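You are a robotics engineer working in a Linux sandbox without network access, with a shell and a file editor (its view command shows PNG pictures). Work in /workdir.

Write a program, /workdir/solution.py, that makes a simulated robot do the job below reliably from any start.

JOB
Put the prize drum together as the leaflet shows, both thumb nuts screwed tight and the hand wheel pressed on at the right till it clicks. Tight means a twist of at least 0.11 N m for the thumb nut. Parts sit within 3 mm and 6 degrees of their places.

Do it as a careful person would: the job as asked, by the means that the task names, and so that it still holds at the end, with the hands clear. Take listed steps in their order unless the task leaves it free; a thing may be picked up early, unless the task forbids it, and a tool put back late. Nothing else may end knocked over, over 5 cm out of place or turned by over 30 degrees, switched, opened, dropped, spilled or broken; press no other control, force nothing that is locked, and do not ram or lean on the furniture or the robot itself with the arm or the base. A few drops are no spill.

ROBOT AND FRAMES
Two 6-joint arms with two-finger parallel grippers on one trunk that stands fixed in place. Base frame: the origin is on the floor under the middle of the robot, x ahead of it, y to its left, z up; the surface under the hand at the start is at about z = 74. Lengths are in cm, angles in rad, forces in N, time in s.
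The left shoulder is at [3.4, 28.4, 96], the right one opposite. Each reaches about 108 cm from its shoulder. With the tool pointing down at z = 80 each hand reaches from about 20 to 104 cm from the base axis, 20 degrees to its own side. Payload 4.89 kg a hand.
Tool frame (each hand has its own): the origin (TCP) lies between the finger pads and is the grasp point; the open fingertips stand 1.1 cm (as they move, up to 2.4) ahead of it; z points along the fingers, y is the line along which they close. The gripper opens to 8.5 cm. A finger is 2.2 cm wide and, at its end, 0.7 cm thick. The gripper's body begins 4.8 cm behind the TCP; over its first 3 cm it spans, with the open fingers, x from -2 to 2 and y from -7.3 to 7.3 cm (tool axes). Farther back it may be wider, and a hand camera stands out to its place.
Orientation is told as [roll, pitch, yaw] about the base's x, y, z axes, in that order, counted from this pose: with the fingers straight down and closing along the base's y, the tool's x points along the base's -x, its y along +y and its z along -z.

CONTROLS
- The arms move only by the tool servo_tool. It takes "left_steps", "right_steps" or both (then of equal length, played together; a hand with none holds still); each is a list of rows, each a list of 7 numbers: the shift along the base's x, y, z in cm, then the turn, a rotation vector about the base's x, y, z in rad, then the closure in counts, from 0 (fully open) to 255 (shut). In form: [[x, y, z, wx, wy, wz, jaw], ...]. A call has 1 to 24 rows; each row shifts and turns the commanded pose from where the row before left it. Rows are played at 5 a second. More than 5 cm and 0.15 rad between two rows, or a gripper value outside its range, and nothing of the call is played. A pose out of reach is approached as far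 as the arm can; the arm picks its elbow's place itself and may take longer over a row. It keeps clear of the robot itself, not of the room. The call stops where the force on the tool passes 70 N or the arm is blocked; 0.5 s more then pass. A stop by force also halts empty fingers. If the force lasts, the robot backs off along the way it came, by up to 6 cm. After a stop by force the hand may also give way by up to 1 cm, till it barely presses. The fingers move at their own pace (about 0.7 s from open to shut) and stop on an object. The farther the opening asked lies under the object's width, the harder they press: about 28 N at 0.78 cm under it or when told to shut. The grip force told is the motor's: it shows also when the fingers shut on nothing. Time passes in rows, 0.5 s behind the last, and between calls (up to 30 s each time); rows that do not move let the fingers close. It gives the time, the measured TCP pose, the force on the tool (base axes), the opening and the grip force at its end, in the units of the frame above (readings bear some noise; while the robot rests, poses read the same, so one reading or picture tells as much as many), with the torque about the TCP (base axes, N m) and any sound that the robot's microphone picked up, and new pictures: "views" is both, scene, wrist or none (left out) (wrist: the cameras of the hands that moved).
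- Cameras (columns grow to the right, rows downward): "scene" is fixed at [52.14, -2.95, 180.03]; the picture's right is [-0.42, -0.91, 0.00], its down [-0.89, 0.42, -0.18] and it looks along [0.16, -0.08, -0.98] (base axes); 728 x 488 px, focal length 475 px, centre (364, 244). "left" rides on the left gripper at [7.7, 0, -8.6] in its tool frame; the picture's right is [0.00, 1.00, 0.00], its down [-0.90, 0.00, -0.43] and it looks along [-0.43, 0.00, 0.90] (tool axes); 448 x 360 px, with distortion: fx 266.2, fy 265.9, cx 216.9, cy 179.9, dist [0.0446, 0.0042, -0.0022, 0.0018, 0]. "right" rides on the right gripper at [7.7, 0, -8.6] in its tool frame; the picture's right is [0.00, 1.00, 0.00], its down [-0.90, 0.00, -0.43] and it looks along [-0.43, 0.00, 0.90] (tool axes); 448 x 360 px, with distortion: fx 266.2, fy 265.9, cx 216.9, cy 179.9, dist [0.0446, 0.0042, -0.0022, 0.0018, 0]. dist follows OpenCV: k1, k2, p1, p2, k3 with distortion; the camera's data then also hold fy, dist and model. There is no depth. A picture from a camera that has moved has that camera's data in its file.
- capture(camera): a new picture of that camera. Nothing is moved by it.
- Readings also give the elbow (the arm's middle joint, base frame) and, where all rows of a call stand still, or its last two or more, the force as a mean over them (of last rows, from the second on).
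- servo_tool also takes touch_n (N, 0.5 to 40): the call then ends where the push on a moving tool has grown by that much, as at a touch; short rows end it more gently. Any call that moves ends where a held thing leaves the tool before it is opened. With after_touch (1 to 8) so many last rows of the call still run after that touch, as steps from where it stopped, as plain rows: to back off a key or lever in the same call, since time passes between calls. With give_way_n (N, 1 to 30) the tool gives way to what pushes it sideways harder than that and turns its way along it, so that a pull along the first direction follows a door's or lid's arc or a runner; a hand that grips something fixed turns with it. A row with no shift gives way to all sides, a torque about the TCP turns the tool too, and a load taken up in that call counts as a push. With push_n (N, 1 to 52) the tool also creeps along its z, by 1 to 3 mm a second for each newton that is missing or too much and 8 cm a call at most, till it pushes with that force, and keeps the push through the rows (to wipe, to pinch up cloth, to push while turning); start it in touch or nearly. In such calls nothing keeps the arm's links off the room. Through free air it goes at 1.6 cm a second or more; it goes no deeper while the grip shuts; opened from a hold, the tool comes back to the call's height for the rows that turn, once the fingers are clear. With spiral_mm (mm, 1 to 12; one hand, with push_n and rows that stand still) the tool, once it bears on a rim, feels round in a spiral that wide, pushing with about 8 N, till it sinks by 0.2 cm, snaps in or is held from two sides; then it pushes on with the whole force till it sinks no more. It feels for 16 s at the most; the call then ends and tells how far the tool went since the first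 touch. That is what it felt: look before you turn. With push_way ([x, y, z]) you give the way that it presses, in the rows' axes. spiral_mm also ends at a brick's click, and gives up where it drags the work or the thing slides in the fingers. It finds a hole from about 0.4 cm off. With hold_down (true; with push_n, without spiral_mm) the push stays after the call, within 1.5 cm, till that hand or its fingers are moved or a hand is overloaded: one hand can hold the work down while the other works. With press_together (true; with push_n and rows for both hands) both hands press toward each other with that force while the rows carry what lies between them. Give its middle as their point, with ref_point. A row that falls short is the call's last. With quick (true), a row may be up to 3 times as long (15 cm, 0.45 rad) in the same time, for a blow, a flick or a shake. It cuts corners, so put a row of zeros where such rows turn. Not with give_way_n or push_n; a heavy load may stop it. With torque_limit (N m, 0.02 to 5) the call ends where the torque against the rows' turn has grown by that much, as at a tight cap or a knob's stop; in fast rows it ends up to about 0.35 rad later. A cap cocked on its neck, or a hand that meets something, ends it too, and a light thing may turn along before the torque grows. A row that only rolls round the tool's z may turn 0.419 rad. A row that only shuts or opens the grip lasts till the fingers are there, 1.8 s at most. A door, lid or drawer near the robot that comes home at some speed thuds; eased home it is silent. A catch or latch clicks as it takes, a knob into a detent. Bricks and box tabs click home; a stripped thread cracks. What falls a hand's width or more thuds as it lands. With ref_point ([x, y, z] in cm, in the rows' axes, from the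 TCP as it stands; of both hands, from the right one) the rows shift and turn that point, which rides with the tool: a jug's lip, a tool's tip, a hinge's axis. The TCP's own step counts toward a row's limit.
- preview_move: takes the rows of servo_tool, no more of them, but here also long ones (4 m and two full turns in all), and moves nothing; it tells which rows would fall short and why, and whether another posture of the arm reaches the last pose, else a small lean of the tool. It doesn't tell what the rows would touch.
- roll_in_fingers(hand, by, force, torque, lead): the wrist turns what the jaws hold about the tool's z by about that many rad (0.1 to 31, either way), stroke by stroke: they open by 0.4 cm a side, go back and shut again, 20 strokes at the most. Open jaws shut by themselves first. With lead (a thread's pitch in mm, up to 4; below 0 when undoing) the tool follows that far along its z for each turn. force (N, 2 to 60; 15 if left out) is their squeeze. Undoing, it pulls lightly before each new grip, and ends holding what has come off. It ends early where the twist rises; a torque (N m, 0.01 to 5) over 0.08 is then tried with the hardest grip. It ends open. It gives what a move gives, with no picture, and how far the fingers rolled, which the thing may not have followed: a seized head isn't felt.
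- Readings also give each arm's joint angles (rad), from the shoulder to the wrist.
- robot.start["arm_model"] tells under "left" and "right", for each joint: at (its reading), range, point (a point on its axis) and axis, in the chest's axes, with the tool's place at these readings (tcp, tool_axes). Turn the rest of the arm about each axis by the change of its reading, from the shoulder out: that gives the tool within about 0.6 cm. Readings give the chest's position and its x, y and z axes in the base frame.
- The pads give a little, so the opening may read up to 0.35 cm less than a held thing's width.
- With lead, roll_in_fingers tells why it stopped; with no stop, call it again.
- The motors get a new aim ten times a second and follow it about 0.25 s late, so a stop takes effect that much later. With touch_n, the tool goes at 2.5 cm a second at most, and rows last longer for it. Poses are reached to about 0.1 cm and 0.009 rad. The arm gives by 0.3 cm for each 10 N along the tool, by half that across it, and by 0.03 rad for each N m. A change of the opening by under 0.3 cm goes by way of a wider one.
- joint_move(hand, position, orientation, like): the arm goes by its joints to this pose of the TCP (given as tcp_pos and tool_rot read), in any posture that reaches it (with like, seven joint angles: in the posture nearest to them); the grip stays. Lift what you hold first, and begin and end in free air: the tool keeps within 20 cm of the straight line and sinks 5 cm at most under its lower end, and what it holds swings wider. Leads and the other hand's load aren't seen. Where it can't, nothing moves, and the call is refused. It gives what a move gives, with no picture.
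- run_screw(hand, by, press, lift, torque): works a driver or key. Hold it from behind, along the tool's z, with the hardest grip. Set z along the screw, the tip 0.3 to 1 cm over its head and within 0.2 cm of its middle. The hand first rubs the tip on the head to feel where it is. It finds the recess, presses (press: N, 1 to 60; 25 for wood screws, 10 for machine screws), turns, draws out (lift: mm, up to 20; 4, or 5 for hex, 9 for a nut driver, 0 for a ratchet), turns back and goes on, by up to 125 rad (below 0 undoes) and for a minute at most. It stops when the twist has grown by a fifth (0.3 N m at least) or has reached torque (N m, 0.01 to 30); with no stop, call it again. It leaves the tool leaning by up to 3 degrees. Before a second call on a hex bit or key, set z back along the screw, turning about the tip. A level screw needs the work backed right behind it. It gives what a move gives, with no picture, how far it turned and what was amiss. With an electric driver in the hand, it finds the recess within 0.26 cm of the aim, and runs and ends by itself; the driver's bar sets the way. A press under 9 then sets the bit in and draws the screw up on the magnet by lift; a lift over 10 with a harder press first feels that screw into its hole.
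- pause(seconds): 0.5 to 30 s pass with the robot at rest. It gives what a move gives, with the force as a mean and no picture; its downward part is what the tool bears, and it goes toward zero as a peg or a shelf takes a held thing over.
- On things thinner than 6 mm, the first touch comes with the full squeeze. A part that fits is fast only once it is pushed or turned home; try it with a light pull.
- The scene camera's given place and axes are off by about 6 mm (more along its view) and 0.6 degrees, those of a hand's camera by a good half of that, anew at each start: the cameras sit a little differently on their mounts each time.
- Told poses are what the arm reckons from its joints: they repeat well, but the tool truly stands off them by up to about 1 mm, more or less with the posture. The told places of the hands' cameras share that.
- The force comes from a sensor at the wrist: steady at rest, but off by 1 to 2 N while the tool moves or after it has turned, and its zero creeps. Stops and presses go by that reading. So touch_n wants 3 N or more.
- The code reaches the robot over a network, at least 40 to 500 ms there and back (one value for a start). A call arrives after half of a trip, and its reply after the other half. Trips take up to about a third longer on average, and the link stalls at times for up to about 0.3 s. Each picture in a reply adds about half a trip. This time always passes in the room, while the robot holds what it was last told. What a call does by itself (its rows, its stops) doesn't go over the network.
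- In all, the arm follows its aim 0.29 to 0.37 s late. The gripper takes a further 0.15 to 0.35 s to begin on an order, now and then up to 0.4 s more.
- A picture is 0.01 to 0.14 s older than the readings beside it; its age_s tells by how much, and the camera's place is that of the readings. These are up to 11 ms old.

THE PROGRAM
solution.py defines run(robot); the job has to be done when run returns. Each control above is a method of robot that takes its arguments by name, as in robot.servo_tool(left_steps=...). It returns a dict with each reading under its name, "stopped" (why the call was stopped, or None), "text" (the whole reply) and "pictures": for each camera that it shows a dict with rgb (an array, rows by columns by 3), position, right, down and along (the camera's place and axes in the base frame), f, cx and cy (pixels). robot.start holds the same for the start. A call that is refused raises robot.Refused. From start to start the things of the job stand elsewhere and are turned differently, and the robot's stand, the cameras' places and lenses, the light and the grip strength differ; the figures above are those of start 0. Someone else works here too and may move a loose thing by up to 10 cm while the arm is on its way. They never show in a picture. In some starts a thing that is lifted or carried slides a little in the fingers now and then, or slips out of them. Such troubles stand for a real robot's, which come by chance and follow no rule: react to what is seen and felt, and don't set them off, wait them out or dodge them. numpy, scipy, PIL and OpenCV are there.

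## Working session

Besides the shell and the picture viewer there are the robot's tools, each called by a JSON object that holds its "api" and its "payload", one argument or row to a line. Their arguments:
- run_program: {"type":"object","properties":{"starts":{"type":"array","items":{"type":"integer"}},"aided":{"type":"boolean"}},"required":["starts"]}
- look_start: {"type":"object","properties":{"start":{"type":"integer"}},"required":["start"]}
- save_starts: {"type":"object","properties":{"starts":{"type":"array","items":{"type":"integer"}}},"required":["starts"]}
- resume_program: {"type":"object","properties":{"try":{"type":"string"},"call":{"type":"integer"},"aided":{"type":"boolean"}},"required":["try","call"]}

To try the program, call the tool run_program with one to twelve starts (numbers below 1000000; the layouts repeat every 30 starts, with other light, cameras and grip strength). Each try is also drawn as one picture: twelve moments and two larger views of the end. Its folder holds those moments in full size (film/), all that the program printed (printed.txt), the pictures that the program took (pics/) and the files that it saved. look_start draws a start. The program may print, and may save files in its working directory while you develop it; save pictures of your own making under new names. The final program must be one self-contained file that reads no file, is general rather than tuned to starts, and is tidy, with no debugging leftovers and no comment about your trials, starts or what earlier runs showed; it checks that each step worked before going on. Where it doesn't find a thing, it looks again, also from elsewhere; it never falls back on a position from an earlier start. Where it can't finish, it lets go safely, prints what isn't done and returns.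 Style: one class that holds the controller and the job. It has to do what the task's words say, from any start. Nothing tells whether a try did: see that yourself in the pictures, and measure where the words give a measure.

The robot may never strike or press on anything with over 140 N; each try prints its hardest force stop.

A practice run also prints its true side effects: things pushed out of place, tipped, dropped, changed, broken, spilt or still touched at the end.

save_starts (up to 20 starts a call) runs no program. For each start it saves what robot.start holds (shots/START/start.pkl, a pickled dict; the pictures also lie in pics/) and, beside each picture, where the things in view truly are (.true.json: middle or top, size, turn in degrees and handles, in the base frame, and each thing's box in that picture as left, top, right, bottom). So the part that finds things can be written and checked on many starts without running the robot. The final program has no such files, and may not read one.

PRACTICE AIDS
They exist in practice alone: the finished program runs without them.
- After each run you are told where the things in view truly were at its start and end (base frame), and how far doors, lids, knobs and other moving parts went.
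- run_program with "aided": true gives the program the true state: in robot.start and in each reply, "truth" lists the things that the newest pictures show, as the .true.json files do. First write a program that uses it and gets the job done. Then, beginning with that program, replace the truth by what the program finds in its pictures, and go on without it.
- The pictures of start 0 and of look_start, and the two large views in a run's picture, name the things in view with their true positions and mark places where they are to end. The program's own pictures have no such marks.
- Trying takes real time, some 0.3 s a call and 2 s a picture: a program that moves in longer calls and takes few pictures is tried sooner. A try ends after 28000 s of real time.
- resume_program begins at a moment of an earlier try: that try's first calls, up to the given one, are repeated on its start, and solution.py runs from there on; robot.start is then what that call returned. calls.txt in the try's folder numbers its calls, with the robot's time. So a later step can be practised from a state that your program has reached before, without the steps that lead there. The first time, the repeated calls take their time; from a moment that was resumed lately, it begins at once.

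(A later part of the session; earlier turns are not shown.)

```bash
cd /workdir; ls; cat build.sh; wc -l src/*; cat src/f_arm.py
```

```text
__pycache__
build.sh
dev
pics
runs
shots
solution.py
src
start0
v
#!/bin/bash
cd /workdir
if [ "$1" = final ]; then cat src/[a-g]_*.py > solution.py; else cat src/[a-g]_*.py dev/debug.py > solution.py; fi
python -m py_compile solution.py && wc -l solution.py
   74 src/a_head.py
   52 src/b_shapes.py
  120 src/c_parts.py
  190 src/d_vision.py
  172 src/e_find.py
  205 src/f_arm.py
  643 src/g_job.py
 1456 total


# ---------------------------------------------------------------------------- the arms

SHOULDER = np.array([6.0, -42.0, 96.0])
UPPER_ARM, FOREARM, WRIST_OFFSET, WRIST_NECK, HAND_LENGTH = 42.5, 39.2, 13.4, 10.0, 24.2
FULL_REACH = 80.8
MIRROR = np.diag([1.0, -1.0, 1.0, 1.0])
DOWN = np.diag([-1.0, 1.0, -1.0])
CAMERA_MOUNT = pose((7.67, 0, -8.66), along(np.array([-0.4303, 0, 0.9027]), Y))
PARKED = dict(left=pose((35, 38, 108), DOWN), right=pose((35, -42, 108), DOWN))
OPEN = 8.5
SLACK = 1.6
STAND_OFF = 7.0
BARRED = 1000.0

# What a hand keeps out of: the robot's trunk, the other arm where it is parked, and the room beyond the table's ends.
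KEEP_OUT = {hand: (np.eye(4), [block(34, 56, 0, 110), block(40, 22, 103, 150, 22, -side * 41),
                               block(200, 20, 0, 112, 60, 66), block(200, 20, 0, 112, 60, -92)])
            for hand, side in (("left", 1), ("right", -1))}

# The space that loose things can take up anywhere on the table.
CLUTTER = (np.eye(4), [block(120, 200, TABLE, TABLE + 15, 100)])


def dot(a, b):
    return (a * b).sum(-1)


def headings(pan):
    ahead = np.stack([np.cos(pan), np.sin(pan), 0 * pan], -1)
    return ahead, np.cross(Z, ahead)


def posture(hand, tools):
    """For poses of a tool: the arm's pan, the reach and height of its wrist, and the wrist's pitch, bend and roll.

    The left arm is reckoned as the right arm's mirror image.
    """
    tools = tools if hand == "right" else MIRROR @ tools @ MIRROR
    x, z = tools[..., :3, 0], tools[..., :3, 2]
    wrist = tools[..., :3, 3] - HAND_LENGTH * z - SHOULDER
    span = np.maximum(np.hypot(wrist[..., 0], wrist[..., 1]), WRIST_OFFSET)
    pan = np.arctan2(wrist[..., 1], wrist[..., 0]) - np.arcsin(WRIST_OFFSET / span)
    ahead, side = headings(pan)
    neck = unit(np.cross(z, side))
    wrist = wrist - WRIST_NECK * neck
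    return np.stack([pan, dot(wrist, ahead), wrist[..., 2], np.arctan2(-neck[..., 2], dot(neck, ahead)),
                     np.arccos(np.clip(dot(z, side), -1, 1)),
                     np.arctan2(dot(z, np.cross(x, neck)), -dot(x, neck))], -1)


def arm_at(hand, postures):
    """For a list of postures: the tool's poses, and points along the middle of the wrist and the forearm."""
    _, reach, height, pitch, bend, roll = postures.T[:, :, None]
    ahead, side = headings(postures[:, 0])
    neck = ahead * np.cos(pitch) - Z * np.sin(pitch)
    z = side * np.cos(bend) + np.cross(side, neck) * np.sin(bend)
    x = -neck * np.cos(roll) - np.cross(z, neck) * np.sin(roll)
    end = SHOULDER + ahead * reach + Z * height
    wrist = end + WRIST_OFFSET * side + WRIST_NECK * neck
    span = np.hypot(reach, height)
    slope = np.arctan2(height, reach) - np.arccos(np.clip(
        (span ** 2 + FOREARM ** 2 - UPPER_ARM ** 2) / (2 * span * FOREARM), -1, 1))
    forearm = ahead * np.cos(slope) + Z * np.sin(slope)
    points = np.stack([wrist, wrist - WRIST_NECK * neck, end + WRIST_OFFSET / 2 * side, end,
                       end - 10 * forearm, end - 20 * forearm], 1)
    tools = np.tile(np.eye(4), (len(postures), 1, 1))
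    tools[:, :3] = np.stack([x, np.cross(z, x), z, wrist + HAND_LENGTH * z], -1)
    return (tools, points) if hand == "right" else (MIRROR @ tools @ MIRROR, points * [1, -1, 1])


def strain(postures):
    """How near to their limits these postures take the arm's joints."""
    _, reach, height, pitch, bend, roll = np.moveaxis(postures, -1, 0)
    span = np.hypot(reach, height)
    nearness = np.stack([(span - 76) / (FULL_REACH - 76), (30 - span) / 8, (np.abs(pitch) - 1.2) / 0.6,
                         (np.abs(bend - math.pi / 2) - 0.7) / 0.5, (np.abs(roll) - 2.5) / 0.45])
    return np.where(nearness.max(0) > 1, BARRED, (2 * np.maximum(nearness, 0) ** 2).sum(0) + 0.05 * roll ** 2)


def hand_spheres(width):
    """Spheres that cover a hand: their places in the tool frame, their radii, and the gap that each should keep."""
    tip, y = fingertip(max(width - SLACK, 0)), width / 2
    finger = ([(x, y + 0.35, tip - back, 0.35, 0.6) for x in (-0.75, 0.75) for back in (0.35, 0.85, 1.35)]
              + [(x, y + 0.55, tip - back, 0.55, 0.8) for x in (-0.6, 0.6) for back in (1.9, 2.7)]
              + [(0, y + 0.35, tip - 0.35, 0.35, 0.6), (0, y + 1.1, tip - 3.9, 1.3, 1.0),
                 (0, 3.6 + 0.4 * y, -5.7, 2.0, 1.5)])
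    body = ([(*point, 0.8, 1.0) for point in circle(4.5, -8.4, 12)]
            + [(0, 0, -7.3, 2.5, 1.0), (0, 0, -13, 5.2, 2), (0, 0, -18, 5.2, 2), (8.2, 0, -9.7, 3.2, 2)])
    return np.array(finger + [(x, -y, *rest) for x, y, *rest in finger] + body)


def distances(points, scenery):
    """How far each point lies at least from the table and from every body, as far as that is near."""
    result = points[..., 2] - TABLE
    for frame, solids in scenery:
        corners = apply(frame, np.vstack([body["corners"] for body in solids]))
        near = ((points > corners.min(0) - 10) & (points < corners.max(0) + 10)).all(-1)
        local, least = apply(inverse(frame), points[near]), result[near]
        for body in solids:
            outside = np.maximum(body["corners"].min(0) - local, local - body["corners"].max(0)).clip(0)
            gap = np.sqrt(dot(outside, outside))
            close = gap < np.minimum(least, 10)
            faces = (local[close] @ body["normals"].T - body["offsets"]).max(-1)
            least[close] = np.minimum(least[close], np.maximum(gap[close], faces))
        result[near] = least
    return result


def gaps(hand, postures, spheres, scenery):
    """For each posture, the gaps that the hand's spheres and the arm keep, and the gaps that they should keep."""
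    tools, arm = arm_at(hand, postures)
    points = np.concatenate([(spheres[:, :3] @ tools[:, :3, :3].transpose(0, 2, 1)) + tools[:, None, :3, 3], arm], 1)
    radii, wanted = np.vstack([spheres[:, 3:], np.tile([5.5, 3.0], (arm.shape[1], 1))]).T
    return distances(points, scenery + [KEEP_OUT[hand]]) - radii, wanted


def difficulty(hand, tools, width, scenery):
    """How awkward and how tight each of these poses is, with the way to it from the stand-off."""
    worst = np.zeros(len(tools))
    for back in (0, STAND_OFF / 2, STAND_OFF):
        free = worst < BARRED
        postures = posture(hand, tools[free] @ pose(-back * Z))
        cost = strain(postures)
        fine = cost < BARRED
        kept, wanted = gaps(hand, postures[fine], hand_spheres(OPEN if back == STAND_OFF else width), scenery)
        room = (kept / wanted).min(1)
        cost[fine] += np.where(room < 0.15, BARRED, 3 * np.maximum(1 - room, 0) ** 2)
        worst[free] = np.maximum(worst[free], cost)
    return worst


def step_between(a, b):
    return np.r_[b[:3, 3] - a[:3, 3], turn_between(a[:3, :3], b[:3, :3])]


def unlike(tools, tool):
    """How differently these tools are turned from another, from 0 to 1."""
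    return np.linalg.norm(tools[..., :3, :3] - tool[:3, :3], axis=(-1, -2)).clip(0, 1)


def route(hand, start, goal, spheres, scenery):
    """Poses from the start to the goal: up, across by the arm's joints and down again, as low as is clear."""
    ends, heights = posture(hand, np.array([start, goal])), np.array([start[2, 3], goal[2, 3]])
    best = None
    for level in heights.min() + np.arange(0, 46, 3):
        tops = ends.copy()
        tops[:, 2] += np.maximum(level - heights, 0)
        tops[:, 1] = np.minimum(tops[:, 1], np.sqrt(FULL_REACH ** 2 - tops[:, 2] ** 2))
        gap = min(gaps(hand, np.linspace(*tops, 40), spheres, scenery)[0].min(), 3.0)
        if best is None or gap > best[0] + 0.1:
            best = gap, tops
        if gap == 3.0:
            break
    path = [start]
    for leg in zip([ends[0], *best[1]], [*best[1], ends[1]]):
        tools = arm_at(hand, np.linspace(*leg, 9))[0]
        steps = np.array([step_between(a, b) for a, b in zip(tools, tools[1:])])
        count = 8 * max(np.linalg.norm(steps[:, :3], axis=1).max() / 3, np.linalg.norm(steps[:, 3:], axis=1).max() / 0.12)
        path += list(arm_at(hand, np.linspace(*leg, math.ceil(count) + 1))[0][1:])
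    return path


# ---------------------------------------------------------------------------- grasps

def grasps(width, height, backs, leans, first=np.eye(3), penalty=0.0):
    """Ways to hold a part at this height on its axis: the width held, the tool's pose in its frame, and a cost."""
    return [(width, pose(height * Z, first @ turn(Y * lean * DEG) @ DOWN) @ pose(-back * Z), penalty + 0.4 * rank)
            for lean in leans for rank, back in enumerate(backs)]


def spins(count):
    return np.array([flat(0, 0, 0, 2 * math.pi * k / count) for k in range(count)])


# A part that lies on its head is taken at a slant with the corners of the pads, so that it can be turned over.
ANY_LEAN, SLANTS = range(-165, 181, 15), (-150, -135, -120, 120, 135, 150)
GRASPS = dict(
    dish=grasps(5.4, 2.0, (1.0, 1.5, 2.0), ANY_LEAN) + grasps(5.2, 0.6, (1.2,), SLANTS, penalty=1),
    post=[grasp for width, first in ((2.2, np.eye(3)), (1.6, turn(Z * 90 * DEG)))
          for grasp in grasps(width, 9.0, (0.3, 1.9), range(-90, 91, 15), first)
          + [low for height in (9.0, 7.0, 5.0) for low in grasps(width, height, (2.1,), (-90, -75, 75, 90), first, 1)]],
    drum=[grasp for side in (1, -1) for grasp in grasps(5.0, 0, (3.4,), (-15, 0, 15), turn(X * side * 90 * DEG))],
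    nut=grasps(NUT_WIDTH, 0.95, (1.7, 2.0, 2.35), ANY_LEAN),
    wheel=grasps(4.15, 2.1, (1.0, 1.4, 1.75), ANY_LEAN) + grasps(4.15, 1.25, (1.4,), SLANTS, penalty=1))
SPINS = dict(dish=spins(24), post=spins(2), drum=spins(8), nut=spins(24), wheel=spins(24))


def lean_cost(tools, resting_part):
    """Leaning tools cost more, and a part that lies loose is taken with the fingers closing on the level."""
    lean = np.arccos(np.clip(-tools[..., 2, 2], -1, 1))
    aslant = (np.abs(tools[..., 2, 1]) > 0.2) & resting_part
    return np.where((lean > 92 * DEG) | aslant, BARRED, (lean / (45 * DEG)) ** 2)


def grasp_costs(kind, frame, scenery, resting_part=True):
    """What it costs to hold a part at this pose, for each hand, grasp and spin, and the tool's poses."""
    widths, holds, penalties = (np.array(column) for column in zip(*GRASPS[kind]))
    tools = frame @ SPINS[kind][None] @ holds[:, None]
    costs = np.tile(lean_cost(tools, resting_part and kind != "drum") + penalties[:, None] / 2, (2, 1, 1))
    for (k, hand), width in itertools.product(enumerate(HANDS), set(widths)):
        chosen = (costs[k] < 5) & (widths == width)[:, None]
        costs[k][chosen] += difficulty(hand, tools[chosen], width + SLACK, scenery)
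    return np.where(costs < 20, costs, BARRED), tools
```

```bash
cd /workdir; sed -n 1,330p src/g_job.py
```

```text
# ---------------------------------------------------------------------------- the job

ATTEMPTS = 8
NUT_TORQUE = 0.15


class DrumAssembly:
    """Holds the robot, what it knows of the things on the table, and the job.

    A step that goes wrong raises RuntimeError and is begun anew; a thing that is nowhere to be found
    raises LookupError and ends the job.
    """

    def __init__(self, robot):
        self.robot = robot
        self.readings = robot.start
        self.heard = []
        self.picture_numbers = itertools.count(1)
        self.jaws = dict.fromkeys(HANDS, 0)
        self.mounts = {hand: [] for hand in HANDS}
        self.casts = {name: wood_cast(picture["rgb"].astype(np.float32))
                      for name, picture in robot.start["pictures"].items()}
        self.models = dict(MODELS)
        self.expected = {kind: KINDS[kind]["count"] for kind in KINDS}
        self.things = []
        self.load = None
        self.refuted = []
        self.last_grasp, self.failed_grasps = None, []
        self.done = {}

    # ------------------------------------------------------------------ moving

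    def call(self, control, **arguments):
        """Uses one of the robot's controls and tells why it stopped early, if it did."""
        try:
            self.readings = getattr(self.robot, control)(**arguments)
        except self.robot.Refused as refusal:
            raise RuntimeError(f"the robot refused a move: {refusal}")
        self.heard += [line for line in self.readings["text"].splitlines() if line.startswith("heard")]
        if self.load and abs(self.width(self.load["hand"]) - self.load["width"]) > 0.7:
            kind, self.load = self.load["kind"], None
            raise RuntimeError(f"the {kind} is no longer between the fingers")
        return self.readings["stopped"]

    def tool(self, hand):
        axes = Rotation.from_euler("xyz", self.readings[hand + "_tool_rot"]).as_matrix() @ DOWN
        return pose(self.readings[hand + "_tcp_pos"], axes)

    def width(self, hand):
        return self.readings[hand + "_gripper_width"]

    def is_at(self, hand, goal, shift, twist):
        step = step_between(self.tool(hand), goal)
        return np.linalg.norm(step[:3]) < shift and np.linalg.norm(step[3:]) < twist

    def play(self, hand, steps, **options):
        """Plays shifts and turns of a hand and tells why they were stopped, if they were."""
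        rows = [[*map(float, step), self.jaws[hand]] for step in steps]
        for first in range(0, len(rows), 24):
            stopped = self.call("servo_tool", **{hand + "_steps": rows[first:first + 24]}, **options)
            if stopped:
                return stopped
        return None

    def follow(self, hand, path, pace, **options):
        """Moves a hand through these poses by at most this many cm a row."""
        steps = []
        for a, b in zip([self.tool(hand), *path], path):
            step = step_between(a, b)
            count = math.ceil(max(np.linalg.norm(step[:3]) / pace, np.linalg.norm(step[3:]) / 0.14, 1e-9))
            steps += [step / count] * count
        return self.play(hand, steps, **options)

    def move(self, hand, goal, pace=2.0):
        """Moves a hand straight to a pose through free air."""
        for _ in range(3):
            if self.is_at(hand, goal, 0.035, 0.005):
                return
            if self.follow(hand, [goal], pace):
                raise RuntimeError(f"the {hand} hand was stopped on its way")
        if not self.is_at(hand, goal, 0.6, 0.06):
            raise RuntimeError(f"the {hand} hand fell short of its aim")

    def travel(self, hand, goal):
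        """Moves a hand to a pose over whatever lies between, with the other hand parked."""
        for other in HANDS:
            if other != hand and goal is not PARKED[hand]:
                self.park(other)
        spheres, scenery = hand_spheres(self.width(hand)), self.scenery()
        if self.load:
            corners = np.vstack([body["corners"] for body in MODELS[self.load["kind"]]["solids"]])
            corners = apply(self.load["held"], corners[::1 + len(corners) // 60])
            spheres = np.vstack([spheres, np.hstack([corners, np.tile([0, 1], (len(corners), 1))])])
        elif not self.is_at(hand, goal, 6.0, math.pi):
            scenery.append(CLUTTER)
        if not self.is_at(hand, goal, 1.5, 0.15):
            if self.follow(hand, route(hand, self.tool(hand), goal, spheres, scenery)[1:], 4.0):
                raise RuntimeError(f"the {hand} hand was stopped on its way")
        self.move(hand, goal)

    def park(self, hand):
        if not self.is_at(hand, PARKED[hand], 2.0, 0.2):
            self.travel(hand, PARKED[hand])

    def set_jaws(self, hand, width):
        self.jaws[hand] = int(np.clip((OPEN - width) * 30, 0, 255))
        self.play(hand, np.zeros((1, 6)))

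    def reach_for(self, hand, tool, width, kind):
        """From the stand-off, brings the fingers round a part of this width and shuts them on it."""
        self.set_jaws(hand, width + SLACK)
        self.move(hand, tool @ pose(-STAND_OFF * Z))
        if self.follow(hand, [tool], 0.4, touch_n=5):
            raise RuntimeError(f"the fingers met something on their way to the {kind}")
        self.move(hand, tool)
        self.set_jaws(hand, 0)
        if abs(self.width(hand) - width) > 0.55:
            raise RuntimeError(f"the fingers missed the {kind}")

    def withdraw(self, hand):
        """Opens the fingers a little, draws the hand back along them and opens them wide."""
        if self.jaws[hand] == 255:
            self.set_jaws(hand, self.width(hand) + SLACK)
        self.move(hand, self.tool(hand) @ pose(-STAND_OFF * Z))
        self.set_jaws(hand, OPEN)

    # ------------------------------------------------------------------ seeing

    def known(self, kind):
        return [thing for thing in self.things if thing["kind"] == kind and not thing.get("gone")]

    def scenery(self, without=None):
        return [(thing["frame"], thing["model"]["solids"]) for thing in self.things if thing is not without]

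    def screened(self, view, without=None):
        return dict(view, screens=view["screens"] + self.scenery(without))

    def view_of(self, camera, reply):
        """A picture with its camera's pose and lens, its colours and its edges."""
        picture = reply["pictures"][camera]
        rgb = picture["rgb"].astype(np.float32)
        view = dict(tints(rgb, self.casts[camera]), rgb=rgb, edges=edge_field(rgb), screens=[],
                    number=next(self.picture_numbers),
                    camera=pose(picture["position"], along(np.array(picture["along"]), np.array(picture["right"]))),
                    focal=np.array([picture["f"], picture.get("fy", picture["f"])]),
                    centre=np.array([picture["cx"], picture["cy"]]), dist=np.array(picture.get("dist", np.zeros(5))))
        if camera in HANDS:
            tool, width = self.tool(camera), self.width(camera)
            view.update(tool=tool, camera=tool @ CAMERA_MOUNT, screens=[(tool, fingers(width))])
            if width > OPEN - 0.1 and len(self.mounts[camera]) < 12:
                self.mounts[camera].append(calibrate(view, width))
            view["camera"] = tool @ likeliest_mount(self.mounts[camera])
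        return view

    def look(self, hand):
        self.play(hand, np.zeros((2, 6)), views="wrist")
        return self.view_of(hand, self.readings)

    def easiest(self, tools, width, scenery, extra=0.0):
        """Of these poses for an empty hand, the one that is best reached: its cost, the hand and the pose."""
        costs = np.array([difficulty(hand, tools, width, scenery) + extra + 0.1 * unlike(tools, self.tool(hand))
                          + 0.01 * np.linalg.norm(tools[:, :3, 3] - self.tool(hand)[:3, 3], axis=1) for hand in HANDS])
        k, best = np.unravel_index(costs.argmin(), costs.shape)
        return costs.min(), HANDS[k], tools[best]

    def look_down(self, place, distance):
        """A picture of a place from the hand that can best take it, or None if neither can."""
        tools = np.array([pose(place, turn(Z * yaw * DEG) @ turn(Y * lean * DEG) @ DOWN)
                          @ pose(distance * unit(np.array([0.33, 0, -0.94])) - CAMERA_MOUNT[:3, 3])
                          for yaw in range(0, 360, 15) for lean in (15, 0, -15)])
        blocked = sum(hidden(place, (tools @ CAMERA_MOUNT)[:, :3, 3], *body) for body in self.scenery())
        cost, hand, tool = self.easiest(tools, OPEN, self.scenery() + [CLUTTER], np.tile([0, 0.2, 1], 24) + 3 * blocked)
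        if cost >= BARRED:
            return None
        self.travel(hand, tool)
        return self.look(hand)

    def leads(self, view, kind):
        """Where a view may show a thing that is missing: a place, a radius and the ways it may rest there."""
        rests, radius = KINDS[kind]["rests"], KINDS[kind]["search"]
        leads = [(place, radius, rests) for place in patches(view, kind, self.floors(kind))]
        if kind == "post":
            leads = [(apply(rack["frame"], hole), 1.0, rests[:1])
                     for rack in self.known("rack") for hole in RACK_HOLES] + leads
        return [lead for lead in leads if kind != "rack" or floor_under(lead[0], self.things) == FELT]

    def floors(self, kind):
        """The things that one of this kind may stand on."""
        return self.known("tray") + self.known("base") if kind in PARTS + ("rack",) else []

    def doubts(self, thing):
        """How often a thing of this kind was sought in vain at this place."""
        return sum(other["kind"] == thing["kind"] and not apart(middle_of(thing), [other]) for other in self.refuted)

    def credit(self, thing):
        return thing["match"] + thing["support"] + 0.5 * thing["close"] - self.doubts(thing)

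    def survey(self, view, kinds):
        """Brings what is known of these kinds of things up to date with a view.

        A thing that is not where it was counts as gone, but is kept clear of till it turns up elsewhere.
        """
        for kind in (kind for kind in kinds if self.expected[kind]):
            before, found, gone = [thing for thing in self.things if thing["kind"] == kind], [], []
            self.things = [thing for thing in self.things if thing["kind"] != kind]
            scene, model, floors = self.screened(view), self.models[kind], self.floors(kind)
            for old in before:
                shown = share_shown(scene, old)
                thing = shown > 0.6 and recognise(scene, kind, model, floors, middle_of(old), 2.5, KINDS[kind]["rests"])
                if thing and convincing(thing, foreseen=True) and apart(middle_of(thing), found):
                    found.append(thing)
                elif shown < 0.85 and not old.get("gone"):
                    found.append(old)
                else:
                    gone.append(dict(old, gone=True))
            sure = sum(thing["close"] and not self.doubts(thing) for thing in found) >= self.expected[kind]
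            for place, radius, rests in [] if sure else self.leads(scene, kind):
                thing = apart(place, found) and recognise(scene, kind, model, floors, place, radius, rests)
                if thing and convincing(thing, foreseen=radius <= 1) and apart(middle_of(thing), found):
                    found.append(thing)
            self.things += (sorted(found, key=self.credit, reverse=True) + gone)[:self.expected[kind]]

    def sought(self):
        """The kinds of things to look for.  The leaflet is only kept clear of, so it need be found but once."""
        return [kind for kind in KINDS if kind != "leaflet" or not self.known(kind)]

    def inspect(self, place):
        view = self.look_down(place, 38.0)
        if view:
            self.survey(view, self.sought())

    def take_stock(self):
        """Finds all things anew in the scene picture, then looks closer at the base and at either side of it."""
        for hand in HANDS:
            self.park(hand)
        self.things = [dict(thing, gone=thing["kind"] in PARTS) for thing in self.things]
        self.survey(self.view_of("scene", self.robot.capture(camera="scene")), self.sought())
        self.comb("base")
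        if not self.known("leaflet"):
            self.inspect(self.base()["frame"][:3, 3] + 12 * X + 8 * Z)
        for side in (-1, 0, 1):
            place = self.base()["frame"][:3, 3] + side * 32 * Y
            trays = [tray["frame"][:3, 3] for tray in self.known("tray")]
            self.inspect(next((tray for tray in trays if np.linalg.norm(tray - place) < 16), place))

    def comb(self, kind):
        """Looks at one patch of the table after another till a thing of this kind is known and not in doubt."""
        places = [middle_of(thing) for thing in self.things if thing["kind"] == kind]
        places += [np.array([x, y, TABLE]) for x in (55, 85) for y in (-60, -35, -10, 15, 35)]
        while places and all(self.doubts(thing) for thing in self.known(kind)):
            self.inspect(places.pop(0))
        if not self.known(kind):
            raise LookupError(f"no {kind} is to be seen on the table")

    def base(self):
        return next(thing for thing in self.things if thing["kind"] == "base")

    def measure_base(self, view):
        """Fits the base, with what is on it, to a close view and gives its pose."""
        base = self.base()
        trials = [turned(base["frame"], Z * yaw * DEG, base["frame"][:3, 3]) for yaw in (-2, 0, 2)]
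        start = thing_of(base["model"], base["frame"], (0.5, 0.5, 0.05, 0.003, 0.003, 0.03))
        seen = refind(self.screened(view, base), start, trials, grid(1.2, 0.15), 0.15)
        if seen["support"] < 0.4:
            raise RuntimeError("the base is not where it was")
        base["frame"] = flat(*seen["frame"][:2, 3], TABLE, yaw_of(seen["frame"]))
        return seen["frame"]

    def measure_load(self, view):
        """Fits the held part to a view: it may have slid down between the fingers or turned about them."""
        tool, kind = view["tool"], self.load["kind"]
        frame, (x, y, z) = tool @ self.load["held"], tool[:3, :3].T
        downs = unit(np.array([self.load["down"], -tool[2, :3]]) * [1, 0, 1])
        across = 0.07 + 0.2 * np.linalg.norm(downs[0] - downs[1])
        start = thing_of(MODELS[kind], frame, (0.05, across, 0.3, 0.02, 0.004, 0.004),
                         tool[:3, :3] @ along(downs.sum(0), Y), apply(inverse(self.load["held"]), Z))
        trials = [turned(frame, y * tilt * DEG, tool[:3, 3] + z) for tilt in range(-30, 31, 3)]
        seen = refind(self.screened(view), start, trials, grid(1.5, 0.15, x, z), 0.15)
        if seen["support"] < 0.4:
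            raise RuntimeError(f"the {kind} does not sit as it should between the fingers")
        self.load["held"] = inverse(tool) @ seen["frame"]
        view["screens"] = view["screens"] + [(seen["frame"], MODELS[kind]["solids"])]

    def sits(self, view, kind, place):
        """Whether a view shows a part at its place on the base."""
        body, middle = MODELS[kind], KINDS[kind]["middle"] * Z
        goal = self.base()["frame"] @ place
        goal = self.measure_base(dict(view, screens=view["screens"] + [(goal, body["solids"])])) @ place
        start = thing_of(body, goal, (0.2, 0.2, 0.2, 0.03, 0.03, 1.0 if kind == "drum" else 0.05), goal[:3, :3], middle)
        trials = [goal @ spin for spin in spins(72)[:9 if kind == "drum" else 1]]
        seen = refind(self.screened(view), start, trials, grid(0.45, 0.15), 0.15)
        return (convincing(dict(seen, kind=kind), foreseen=True)
                and np.linalg.norm(apply(seen["frame"] - goal, middle)) < 0.4
                and angle(seen["frame"][:3, 2], goal[:3, 2]) < 6 * DEG)

    def is_in_place(self, kind, place):
        """Goes to look whether a part sits at its place on the base."""
        view = self.look_down(apply(self.base()["frame"] @ place, KINDS[kind]["middle"] * Z), 28.0)
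        return view is not None and self.sits(view, kind, place)

    # ------------------------------------------------------------------ planning

    def free_spots(self, kind, scenery):
        """Poses at which a part can be put down, well clear of other things, between the trays' middles."""
        ends = [thing["frame"][:2, 3] for thing in self.things if thing["kind"] in ("tray", "base")]
        points = np.array([[*(a + (b - a) * share), 0] for a, b in itertools.combinations_with_replacement(ends, 2)
                           for share in np.linspace(0, 1, 9)])
        points = (points[:, None] + grid(9, 3)).reshape(-1, 3)
        floors = floor_under(points, self.known("tray"))
        size = dict(post=7.0, drum=9.0).get(kind, 3.5)
        ring = np.vstack([circle(radius, 0.55, 24) for radius in np.arange(0, size, 0.5)])
        room = distances(points[:, None] + floors[:, None, None] * Z + ring, scenery).min(1)
        wide = distances(points + (floors[:, None] + 9) * Z, scenery)
        chosen = []
        for k in np.argsort(-wide, kind="stable"):
            if room[k] > 0.5 and len(chosen) < 12 and all(np.linalg.norm(points[k] - points[j]) > 10 for j in chosen):
                chosen.append(k)
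        return [dict(kind=kind, model=MODELS[kind], frame=resting(kind, rest, *points[k, :2], floors[k], yaw * DEG))
                for k in chosen for rest in KINDS[kind]["rests"][:1 if kind == "drum" else 2]
                for yaw in (range(0, 360, 30) if len(rest[2]) > 1 else [0])]

    def plan(self, thing, goal):
        """The cheapest way to bring a part to its goal: its cost, the hand, the width held and the tool's pose.

        With them comes the spot where the part must be put down and taken anew, or None.
        """
        kind, scenery = thing["kind"], self.scenery(thing)
        taking, tools = grasp_costs(kind, thing["frame"], scenery)
```

```bash
cd /workdir; sed -n 330,643p src/g_job.py
```

```text
        taking, tools = grasp_costs(kind, thing["frame"], scenery)
        for k, hand in enumerate(HANDS):
            taking[k] += (0.02 * np.linalg.norm(tools[..., :3, 3] - self.tool(hand)[:3, 3], axis=-1).clip(0, 40)
                          + 0.2 * unlike(tools, self.tool(hand)))
        for tool in self.failed_grasps:
            taking += 1 - unlike(tools, tool)
        direct = grasp_costs(kind, goal, scenery, resting_part=False)[0].min(2)
        onward, spots, by_spot = direct, [], None
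        if (taking.min(2) + direct).min() > 7:
            spots = self.free_spots(kind, scenery)
        if spots:
            there = np.array([grasp_costs(kind, spot["frame"], scenery)[0].min(2) for spot in spots])
            for _ in range(2):
                by_spot = there + (there + onward).min((1, 2), keepdims=True) + 3
                onward = np.minimum(direct, by_spot.min(0))
        total = taking + onward[..., None]
        k, grasp, spin = np.unravel_index(total.argmin(), total.shape)
        spot = None if onward[k, grasp] == direct[k, grasp] else spots[by_spot[:, k, grasp].argmin()]
        return dict(cost=total.min(), thing=thing, hand=HANDS[k], width=GRASPS[kind][grasp][0],
                    tool=tools[grasp, spin], spot=spot)

    def placing(self, frame):
        """The cost and the tool's pose for bringing the held part to this pose, or to one that looks the same."""
        hand = self.load["hand"]
        tools = frame @ SPINS[self.load["kind"]] @ inverse(self.load["held"])
        costs = (lean_cost(tools, False) + difficulty(hand, tools, self.load["width"] + SLACK, self.scenery())
                 + 0.2 * unlike(tools, self.tool(hand)))
        return costs.min(), tools[costs.argmin()]

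    def placing_pose(self, frame):
        cost, tool = self.placing(frame)
        if cost >= BARRED:
            raise RuntimeError(f"the {self.load['kind']} cannot be put there as it is held")
        return tool

    def turning(self, nut):
        """The cost, the hand and the tool's pose for turning a nut that sits at this pose."""
        tools = nut @ SPINS["nut"] @ pose(2.7 * Z, DOWN)
        costs = np.array([sum(difficulty(hand, tools @ flat(0, 0, 0, roll), NUT_WIDTH + SLACK, self.scenery())
                              for roll in (0, 1.3, 2.6)) + 0.2 * unlike(tools, self.tool(hand))
                          + 0.05 * np.linalg.norm(self.tool(hand)[:3, 3] - nut[:3, 3]) for hand in HANDS])
        k, spin = np.unravel_index(costs.argmin(), costs.shape)
        return costs.min(), HANDS[k], tools[spin]

    def haul(self):
        """The shortest clear shift of the base, if it needs one, after which a hand can turn either nut."""
        base = self.base()
        corners = apply(base["frame"], oblong(20, 17, 1.3))
        rim = np.linspace(corners, np.roll(corners, 1, 0), 30)
        for shift in sorted(grid(12, 1), key=np.linalg.norm):
            margin = 0.7 if shift.any() else 0.2
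            if shift.any() and (shift[0] >= 0 or distances(rim + shift, self.scenery(base)).min() < 0.9):
                continue
            if all(self.turning(shifted(base["frame"], shift + margin * X) @ place)[0] < BARRED
                   for _, kind, place, *_ in STEPS if kind == "nut"):
                return shift
        raise RuntimeError("the base cannot be brought within reach")

    # ------------------------------------------------------------------ handling

    def draw_base_near(self):
        """Draws the bare base toward the robot, with the fingertips in its recess, till all of it is within reach."""
        for _ in range(6):
            shift = self.haul()
            if not shift.any():
                return
            floor = self.base()["frame"] @ pose(RECESS)
            tools = floor @ spins(24) @ pose((fingertip(0) + 0.15) * Z, DOWN)
            cost, hand, tool = self.easiest(tools, 0, self.scenery(self.base()))
            if cost >= BARRED:
                raise RuntimeError("no hand reaches the base's recess")
            self.travel(hand, shifted(tool, STAND_OFF * Z))
            self.set_jaws(hand, 0)
            self.follow(hand, [shifted(tool, -Z)], 0.3, touch_n=4)
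            if not self.is_at(hand, tool, 0.4, 0.1):
                raise RuntimeError("the fingertips missed the base's recess")
            pressed = shifted(self.tool(hand), -0.25 * Z)
            self.follow(hand, [pressed, shifted(pressed, shift + 1.25 * unit(shift))], 0.3, touch_n=25)
            self.move(hand, shifted(self.tool(hand), STAND_OFF * Z - 0.5 * unit(shift)))
            self.set_jaws(hand, OPEN)
            self.base()["frame"] = shifted(self.base()["frame"], shift)
            self.inspect(self.base()["frame"][:3, 3])
        raise RuntimeError("the base does not come within reach")

    def approach(self, kind, place):
        """Brings a hand to the stand-off of a loose part that is meant for this place; gives the plan for it."""
        view = None
        for _ in range(6):
            plans = [self.plan(thing, self.base()["frame"] @ place) for thing in self.known(kind)]
            plan = min(plans, key=lambda plan: plan["cost"] + 3 * self.doubts(plan["thing"]))
            thing, hand, stand_off = plan["thing"], plan["hand"], plan["tool"] @ pose(-STAND_OFF * Z)
            if plan["cost"] >= BARRED:
                self.refuted += self.known(kind)
                raise RuntimeError(f"the {kind} lies where no hand can take it")
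            if view and thing["seen_in"] == view["number"] and self.is_at(hand, stand_off, 1.5, 0.3):
                return plan
            self.last_grasp = plan["tool"]
            self.travel(hand, stand_off)
            view = self.look(hand)
            self.survey(view, PARTS)
            if all(other["seen_in"] != view["number"] for other in self.known(kind)):
                self.refuted.append(thing)
                raise RuntimeError(f"the {kind} is not where it was")
        raise RuntimeError(f"the {kind} is not to be seen well from close by")

    def pick_up(self, kind, place):
        """Takes a loose part that is meant for this place on the base; gives the spot of a stop on the way."""
        plan = self.approach(kind, place)
        thing, hand = plan["thing"], plan["hand"]
        self.things = [other for other in self.things if other is not thing]
        self.reach_for(hand, plan["tool"], plan["width"], kind)
        tool = self.tool(hand)
        self.load = dict(kind=kind, hand=hand, width=plan["width"], held=inverse(tool) @ thing["frame"],
                         down=-tool[2, :3])
        self.move(hand, shifted(tool, 4 * Z), 0.8)
        return plan["spot"]

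    def let_go(self):
        hand, self.load = self.load["hand"], None
        self.withdraw(hand)

    def put_down(self, spot, measure=True):
        """Lowers the held part onto a free spot till it touches, and lets go of it."""
        hand = self.load["hand"]
        self.travel(hand, shifted(self.placing_pose(spot["frame"]), 3 * Z))
        if measure:
            self.measure_load(self.look(hand))
        tool = self.placing_pose(spot["frame"])
        self.move(hand, shifted(tool, 2.5 * Z))
        self.follow(hand, [shifted(tool, -1.5 * Z)], 0.12, touch_n=3)
        self.let_go()
        self.things.append(dict(spot, match=1.0, support=1.0, close=True, seen_in=None))

    def line_up(self, place, way_out, depth):
        """Holds the part beside its place and measures both; gives the tool's pose for it there, and the way out."""
        hand, base, measured = self.load["hand"], self.base()["frame"], False
        for _ in range(4):
            tool, out = self.placing_pose(base @ place), base[:3, :3] @ way_out
            aside = tool[:3, 0] - (tool[:3, 0] @ out) * out
            lookout = shifted(tool, (depth + 1.5) * out - 2.5 * aside)
            if measured and self.is_at(hand, lookout, 1.0, 0.1):
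                return tool, out
            self.travel(hand, lookout)
            view = self.look(hand)
            self.measure_load(view)
            base, measured = self.measure_base(view), True
        raise RuntimeError(f"the {self.load['kind']} does not stay in line with its place")

    def is_caught(self, hand):
        """Whether the held nut is on its stud: raised a little, it is then kept from moving sideways."""
        start = self.tool(hand)
        raised = shifted(start, 0.2 * Z)
        self.move(hand, raised)
        caught = self.follow(hand, [raised @ pose(1.1 * Y)], 0.08, touch_n=4)
        self.move(hand, raised, 0.2)
        if caught:
            self.follow(hand, [shifted(start, -1.2 * Z)], 0.08, touch_n=8)
        return bool(caught)

    def push_home(self, tool, out, depth):
        """Tries once to push the held part in till the tool is at this pose; tells whether it went home."""
        hand, kind = self.load["hand"], self.load["kind"]
        pace, force = (0.06, 5) if kind == "wheel" else (0.08, 12)
        self.move(hand, shifted(tool, (depth + 0.5) * out))
        self.heard, gap = [], depth + 0.3
        for _ in range(5):
            touched = self.follow(hand, [shifted(tool, -1.2 * out)], pace, touch_n=force)
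            gap, before = (self.tool(hand) - tool)[:3, 3] @ out, gap
            if kind == "wheel":
                self.play(hand, np.zeros((1, 6)))
                home = any("snap" in sound for sound in self.heard)
            else:
                home = touched and gap < min(0.45 * depth, 0.35)
            if home or not touched or gap > before - 0.05:
                break
        if home or (kind == "nut" and touched and self.is_caught(hand)):
            return True
        self.move(hand, shifted(self.tool(hand), (depth + 1.0 - gap) * out), 0.5)
        return False

    def insert(self, place, way_out, depth):
        """Brings the held part to its place on the base; if it misses, it is aimed anew and tried round the aim."""
        for offset in np.vstack([np.zeros((2, 3)), circle(0.12, 0, 4), circle(0.22, 0, 6)]):
            tool, out = self.line_up(place, way_out, depth)
            if self.push_home(shifted(tool, along(out, tool[:3, 1]) @ offset), out, depth):
                return
        raise RuntimeError(f"the {self.load['kind']} does not go into its place")

    def tighten(self, place):
        """Screws down the nut that sits on a stud at this place, till the twist has risen; gives the hand used."""
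        for measured in (False, True):
            cost, hand, tool = self.turning(self.base()["frame"] @ place)
            if cost >= BARRED:
                raise RuntimeError("no hand can turn the nut")
            self.travel(hand, tool @ pose(-STAND_OFF * Z))
            if not measured:
                self.sits(self.look(hand), "nut", place)
        self.reach_for(hand, tool, NUT_WIDTH, "nut")
        for _ in range(4):
            self.call("roll_in_fingers", hand=hand, by=12, force=20, torque=NUT_TORQUE, lead=1.5)
            tight = "rose to the torque" in self.readings["text"]
            if tight:
                break
        self.set_jaws(hand, NUT_WIDTH + SLACK)
        self.withdraw(hand)
        if not tight:
            raise RuntimeError("the nut does not come tight")
        return hand

    def free_hands(self):
        """Puts down what is held, and opens and withdraws the hands."""
        if self.load:
            spots = self.free_spots(self.load["kind"], self.scenery())
            try:
                self.put_down(min(spots, key=lambda spot: self.placing(spot["frame"])[0]), measure=False)
            except (RuntimeError, ValueError):
                if self.load:
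                    tool = self.tool(self.load["hand"])
                    self.follow(self.load["hand"], [shifted(tool, (TABLE - tool[2, 3]) * Z)], 0.3, touch_n=4)
                    self.let_go()
        for hand in HANDS:
            if self.jaws[hand]:
                self.withdraw(hand)

    # ------------------------------------------------------------------ the steps

    def note_done(self):
        """Brings the base's model and the counts of loose parts into line with the steps that are done."""
        model = MODELS["base"]
        for kind, place in self.done.values():
            model = with_part(model, MOUNTED[kind], place)
            there = middle_of(dict(kind=kind, frame=self.base()["frame"] @ place))
            self.things = [thing for thing in self.things if thing["kind"] != kind or apart(there, [thing])]
        self.models["base"] = self.base()["model"] = model
        for kind in PARTS:
            self.expected[kind] = KINDS[kind]["count"] - sum(kind == used for used, _ in self.done.values())

    def mount(self, kind, place, way_out, depth):
        """Brings a loose part to its place on the base and checks that it sits there."""
        self.comb(kind)
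        for _ in range(4):
            spot = self.pick_up(kind, place)
            if spot is None:
                break
            self.put_down(spot)
        else:
            raise RuntimeError(f"no grasp brings the {kind} to its place")
        hand = self.load["hand"]
        self.insert(place, way_out, depth)
        self.let_go()
        if not (self.sits(self.look(hand), kind, place) or self.is_in_place(kind, place)):
            raise RuntimeError(f"the {kind} does not sit in its place")

    def attempt(self, name, kind, place, way_out, depth, again):
        """Tries one step of the leaflet; after a setback it first sees how things stand."""
        if again:
            self.free_hands()
            self.take_stock()
        if not (again and self.is_in_place(kind, place)):
            if not self.done:
                self.draw_base_near()
            self.mount(kind, place, way_out, depth)
        if kind == "nut":
            hand, place = self.tighten(place), shifted(place, -NUT_RUN * Z)
            if not (self.sits(self.look(hand), kind, place) or self.is_in_place(kind, place)):
                raise RuntimeError("the nut is not down on its post")
        self.done[name] = kind, place
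        self.note_done()

    def work(self, step):
        """Keeps at one step of the leaflet till it is done."""
        self.failed_grasps = []
        for count in range(ATTEMPTS):
            self.last_grasp = None
            try:
                return self.attempt(*step, again=count > 0)
            except RuntimeError as trouble:
                print(f"Setback with {step[0]}: {trouble}.")
                self.failed_grasps += [] if self.last_grasp is None else [self.last_grasp]
        raise LookupError(f"{ATTEMPTS} attempts at one step went wrong")

    def recheck(self, step):
        """Looks again at a part that only lies in its place, and puts it back if it has left it."""
        name, kind, place = step[:3]
        del self.done[name]
        self.note_done()
        if self.is_in_place(kind, place):
            self.done[name] = kind, place
        else:
            self.work(step)

    def run(self):
        for hand in HANDS:
            self.view_of(hand, self.robot.start)
        self.survey(self.view_of("scene", self.robot.start), ["leaflet"])
        try:
            self.take_stock()
            for step in STEPS:
                self.work(step)
            self.recheck(STEPS[0])
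        except (RuntimeError, LookupError) as trouble:
            print(f"Giving up: {trouble}.")
        try:
            self.free_hands()
            for hand in HANDS:
                self.park(hand)
        except RuntimeError as trouble:
            print(f"The hands may not be clear: {trouble}.")
        undone = [name for name, *_ in STEPS if name not in self.done]
        print(f"Not done: {', '.join(undone)}." if undone else "The prize drum is put together.")


def run(robot):
    DrumAssembly(robot).run()
```

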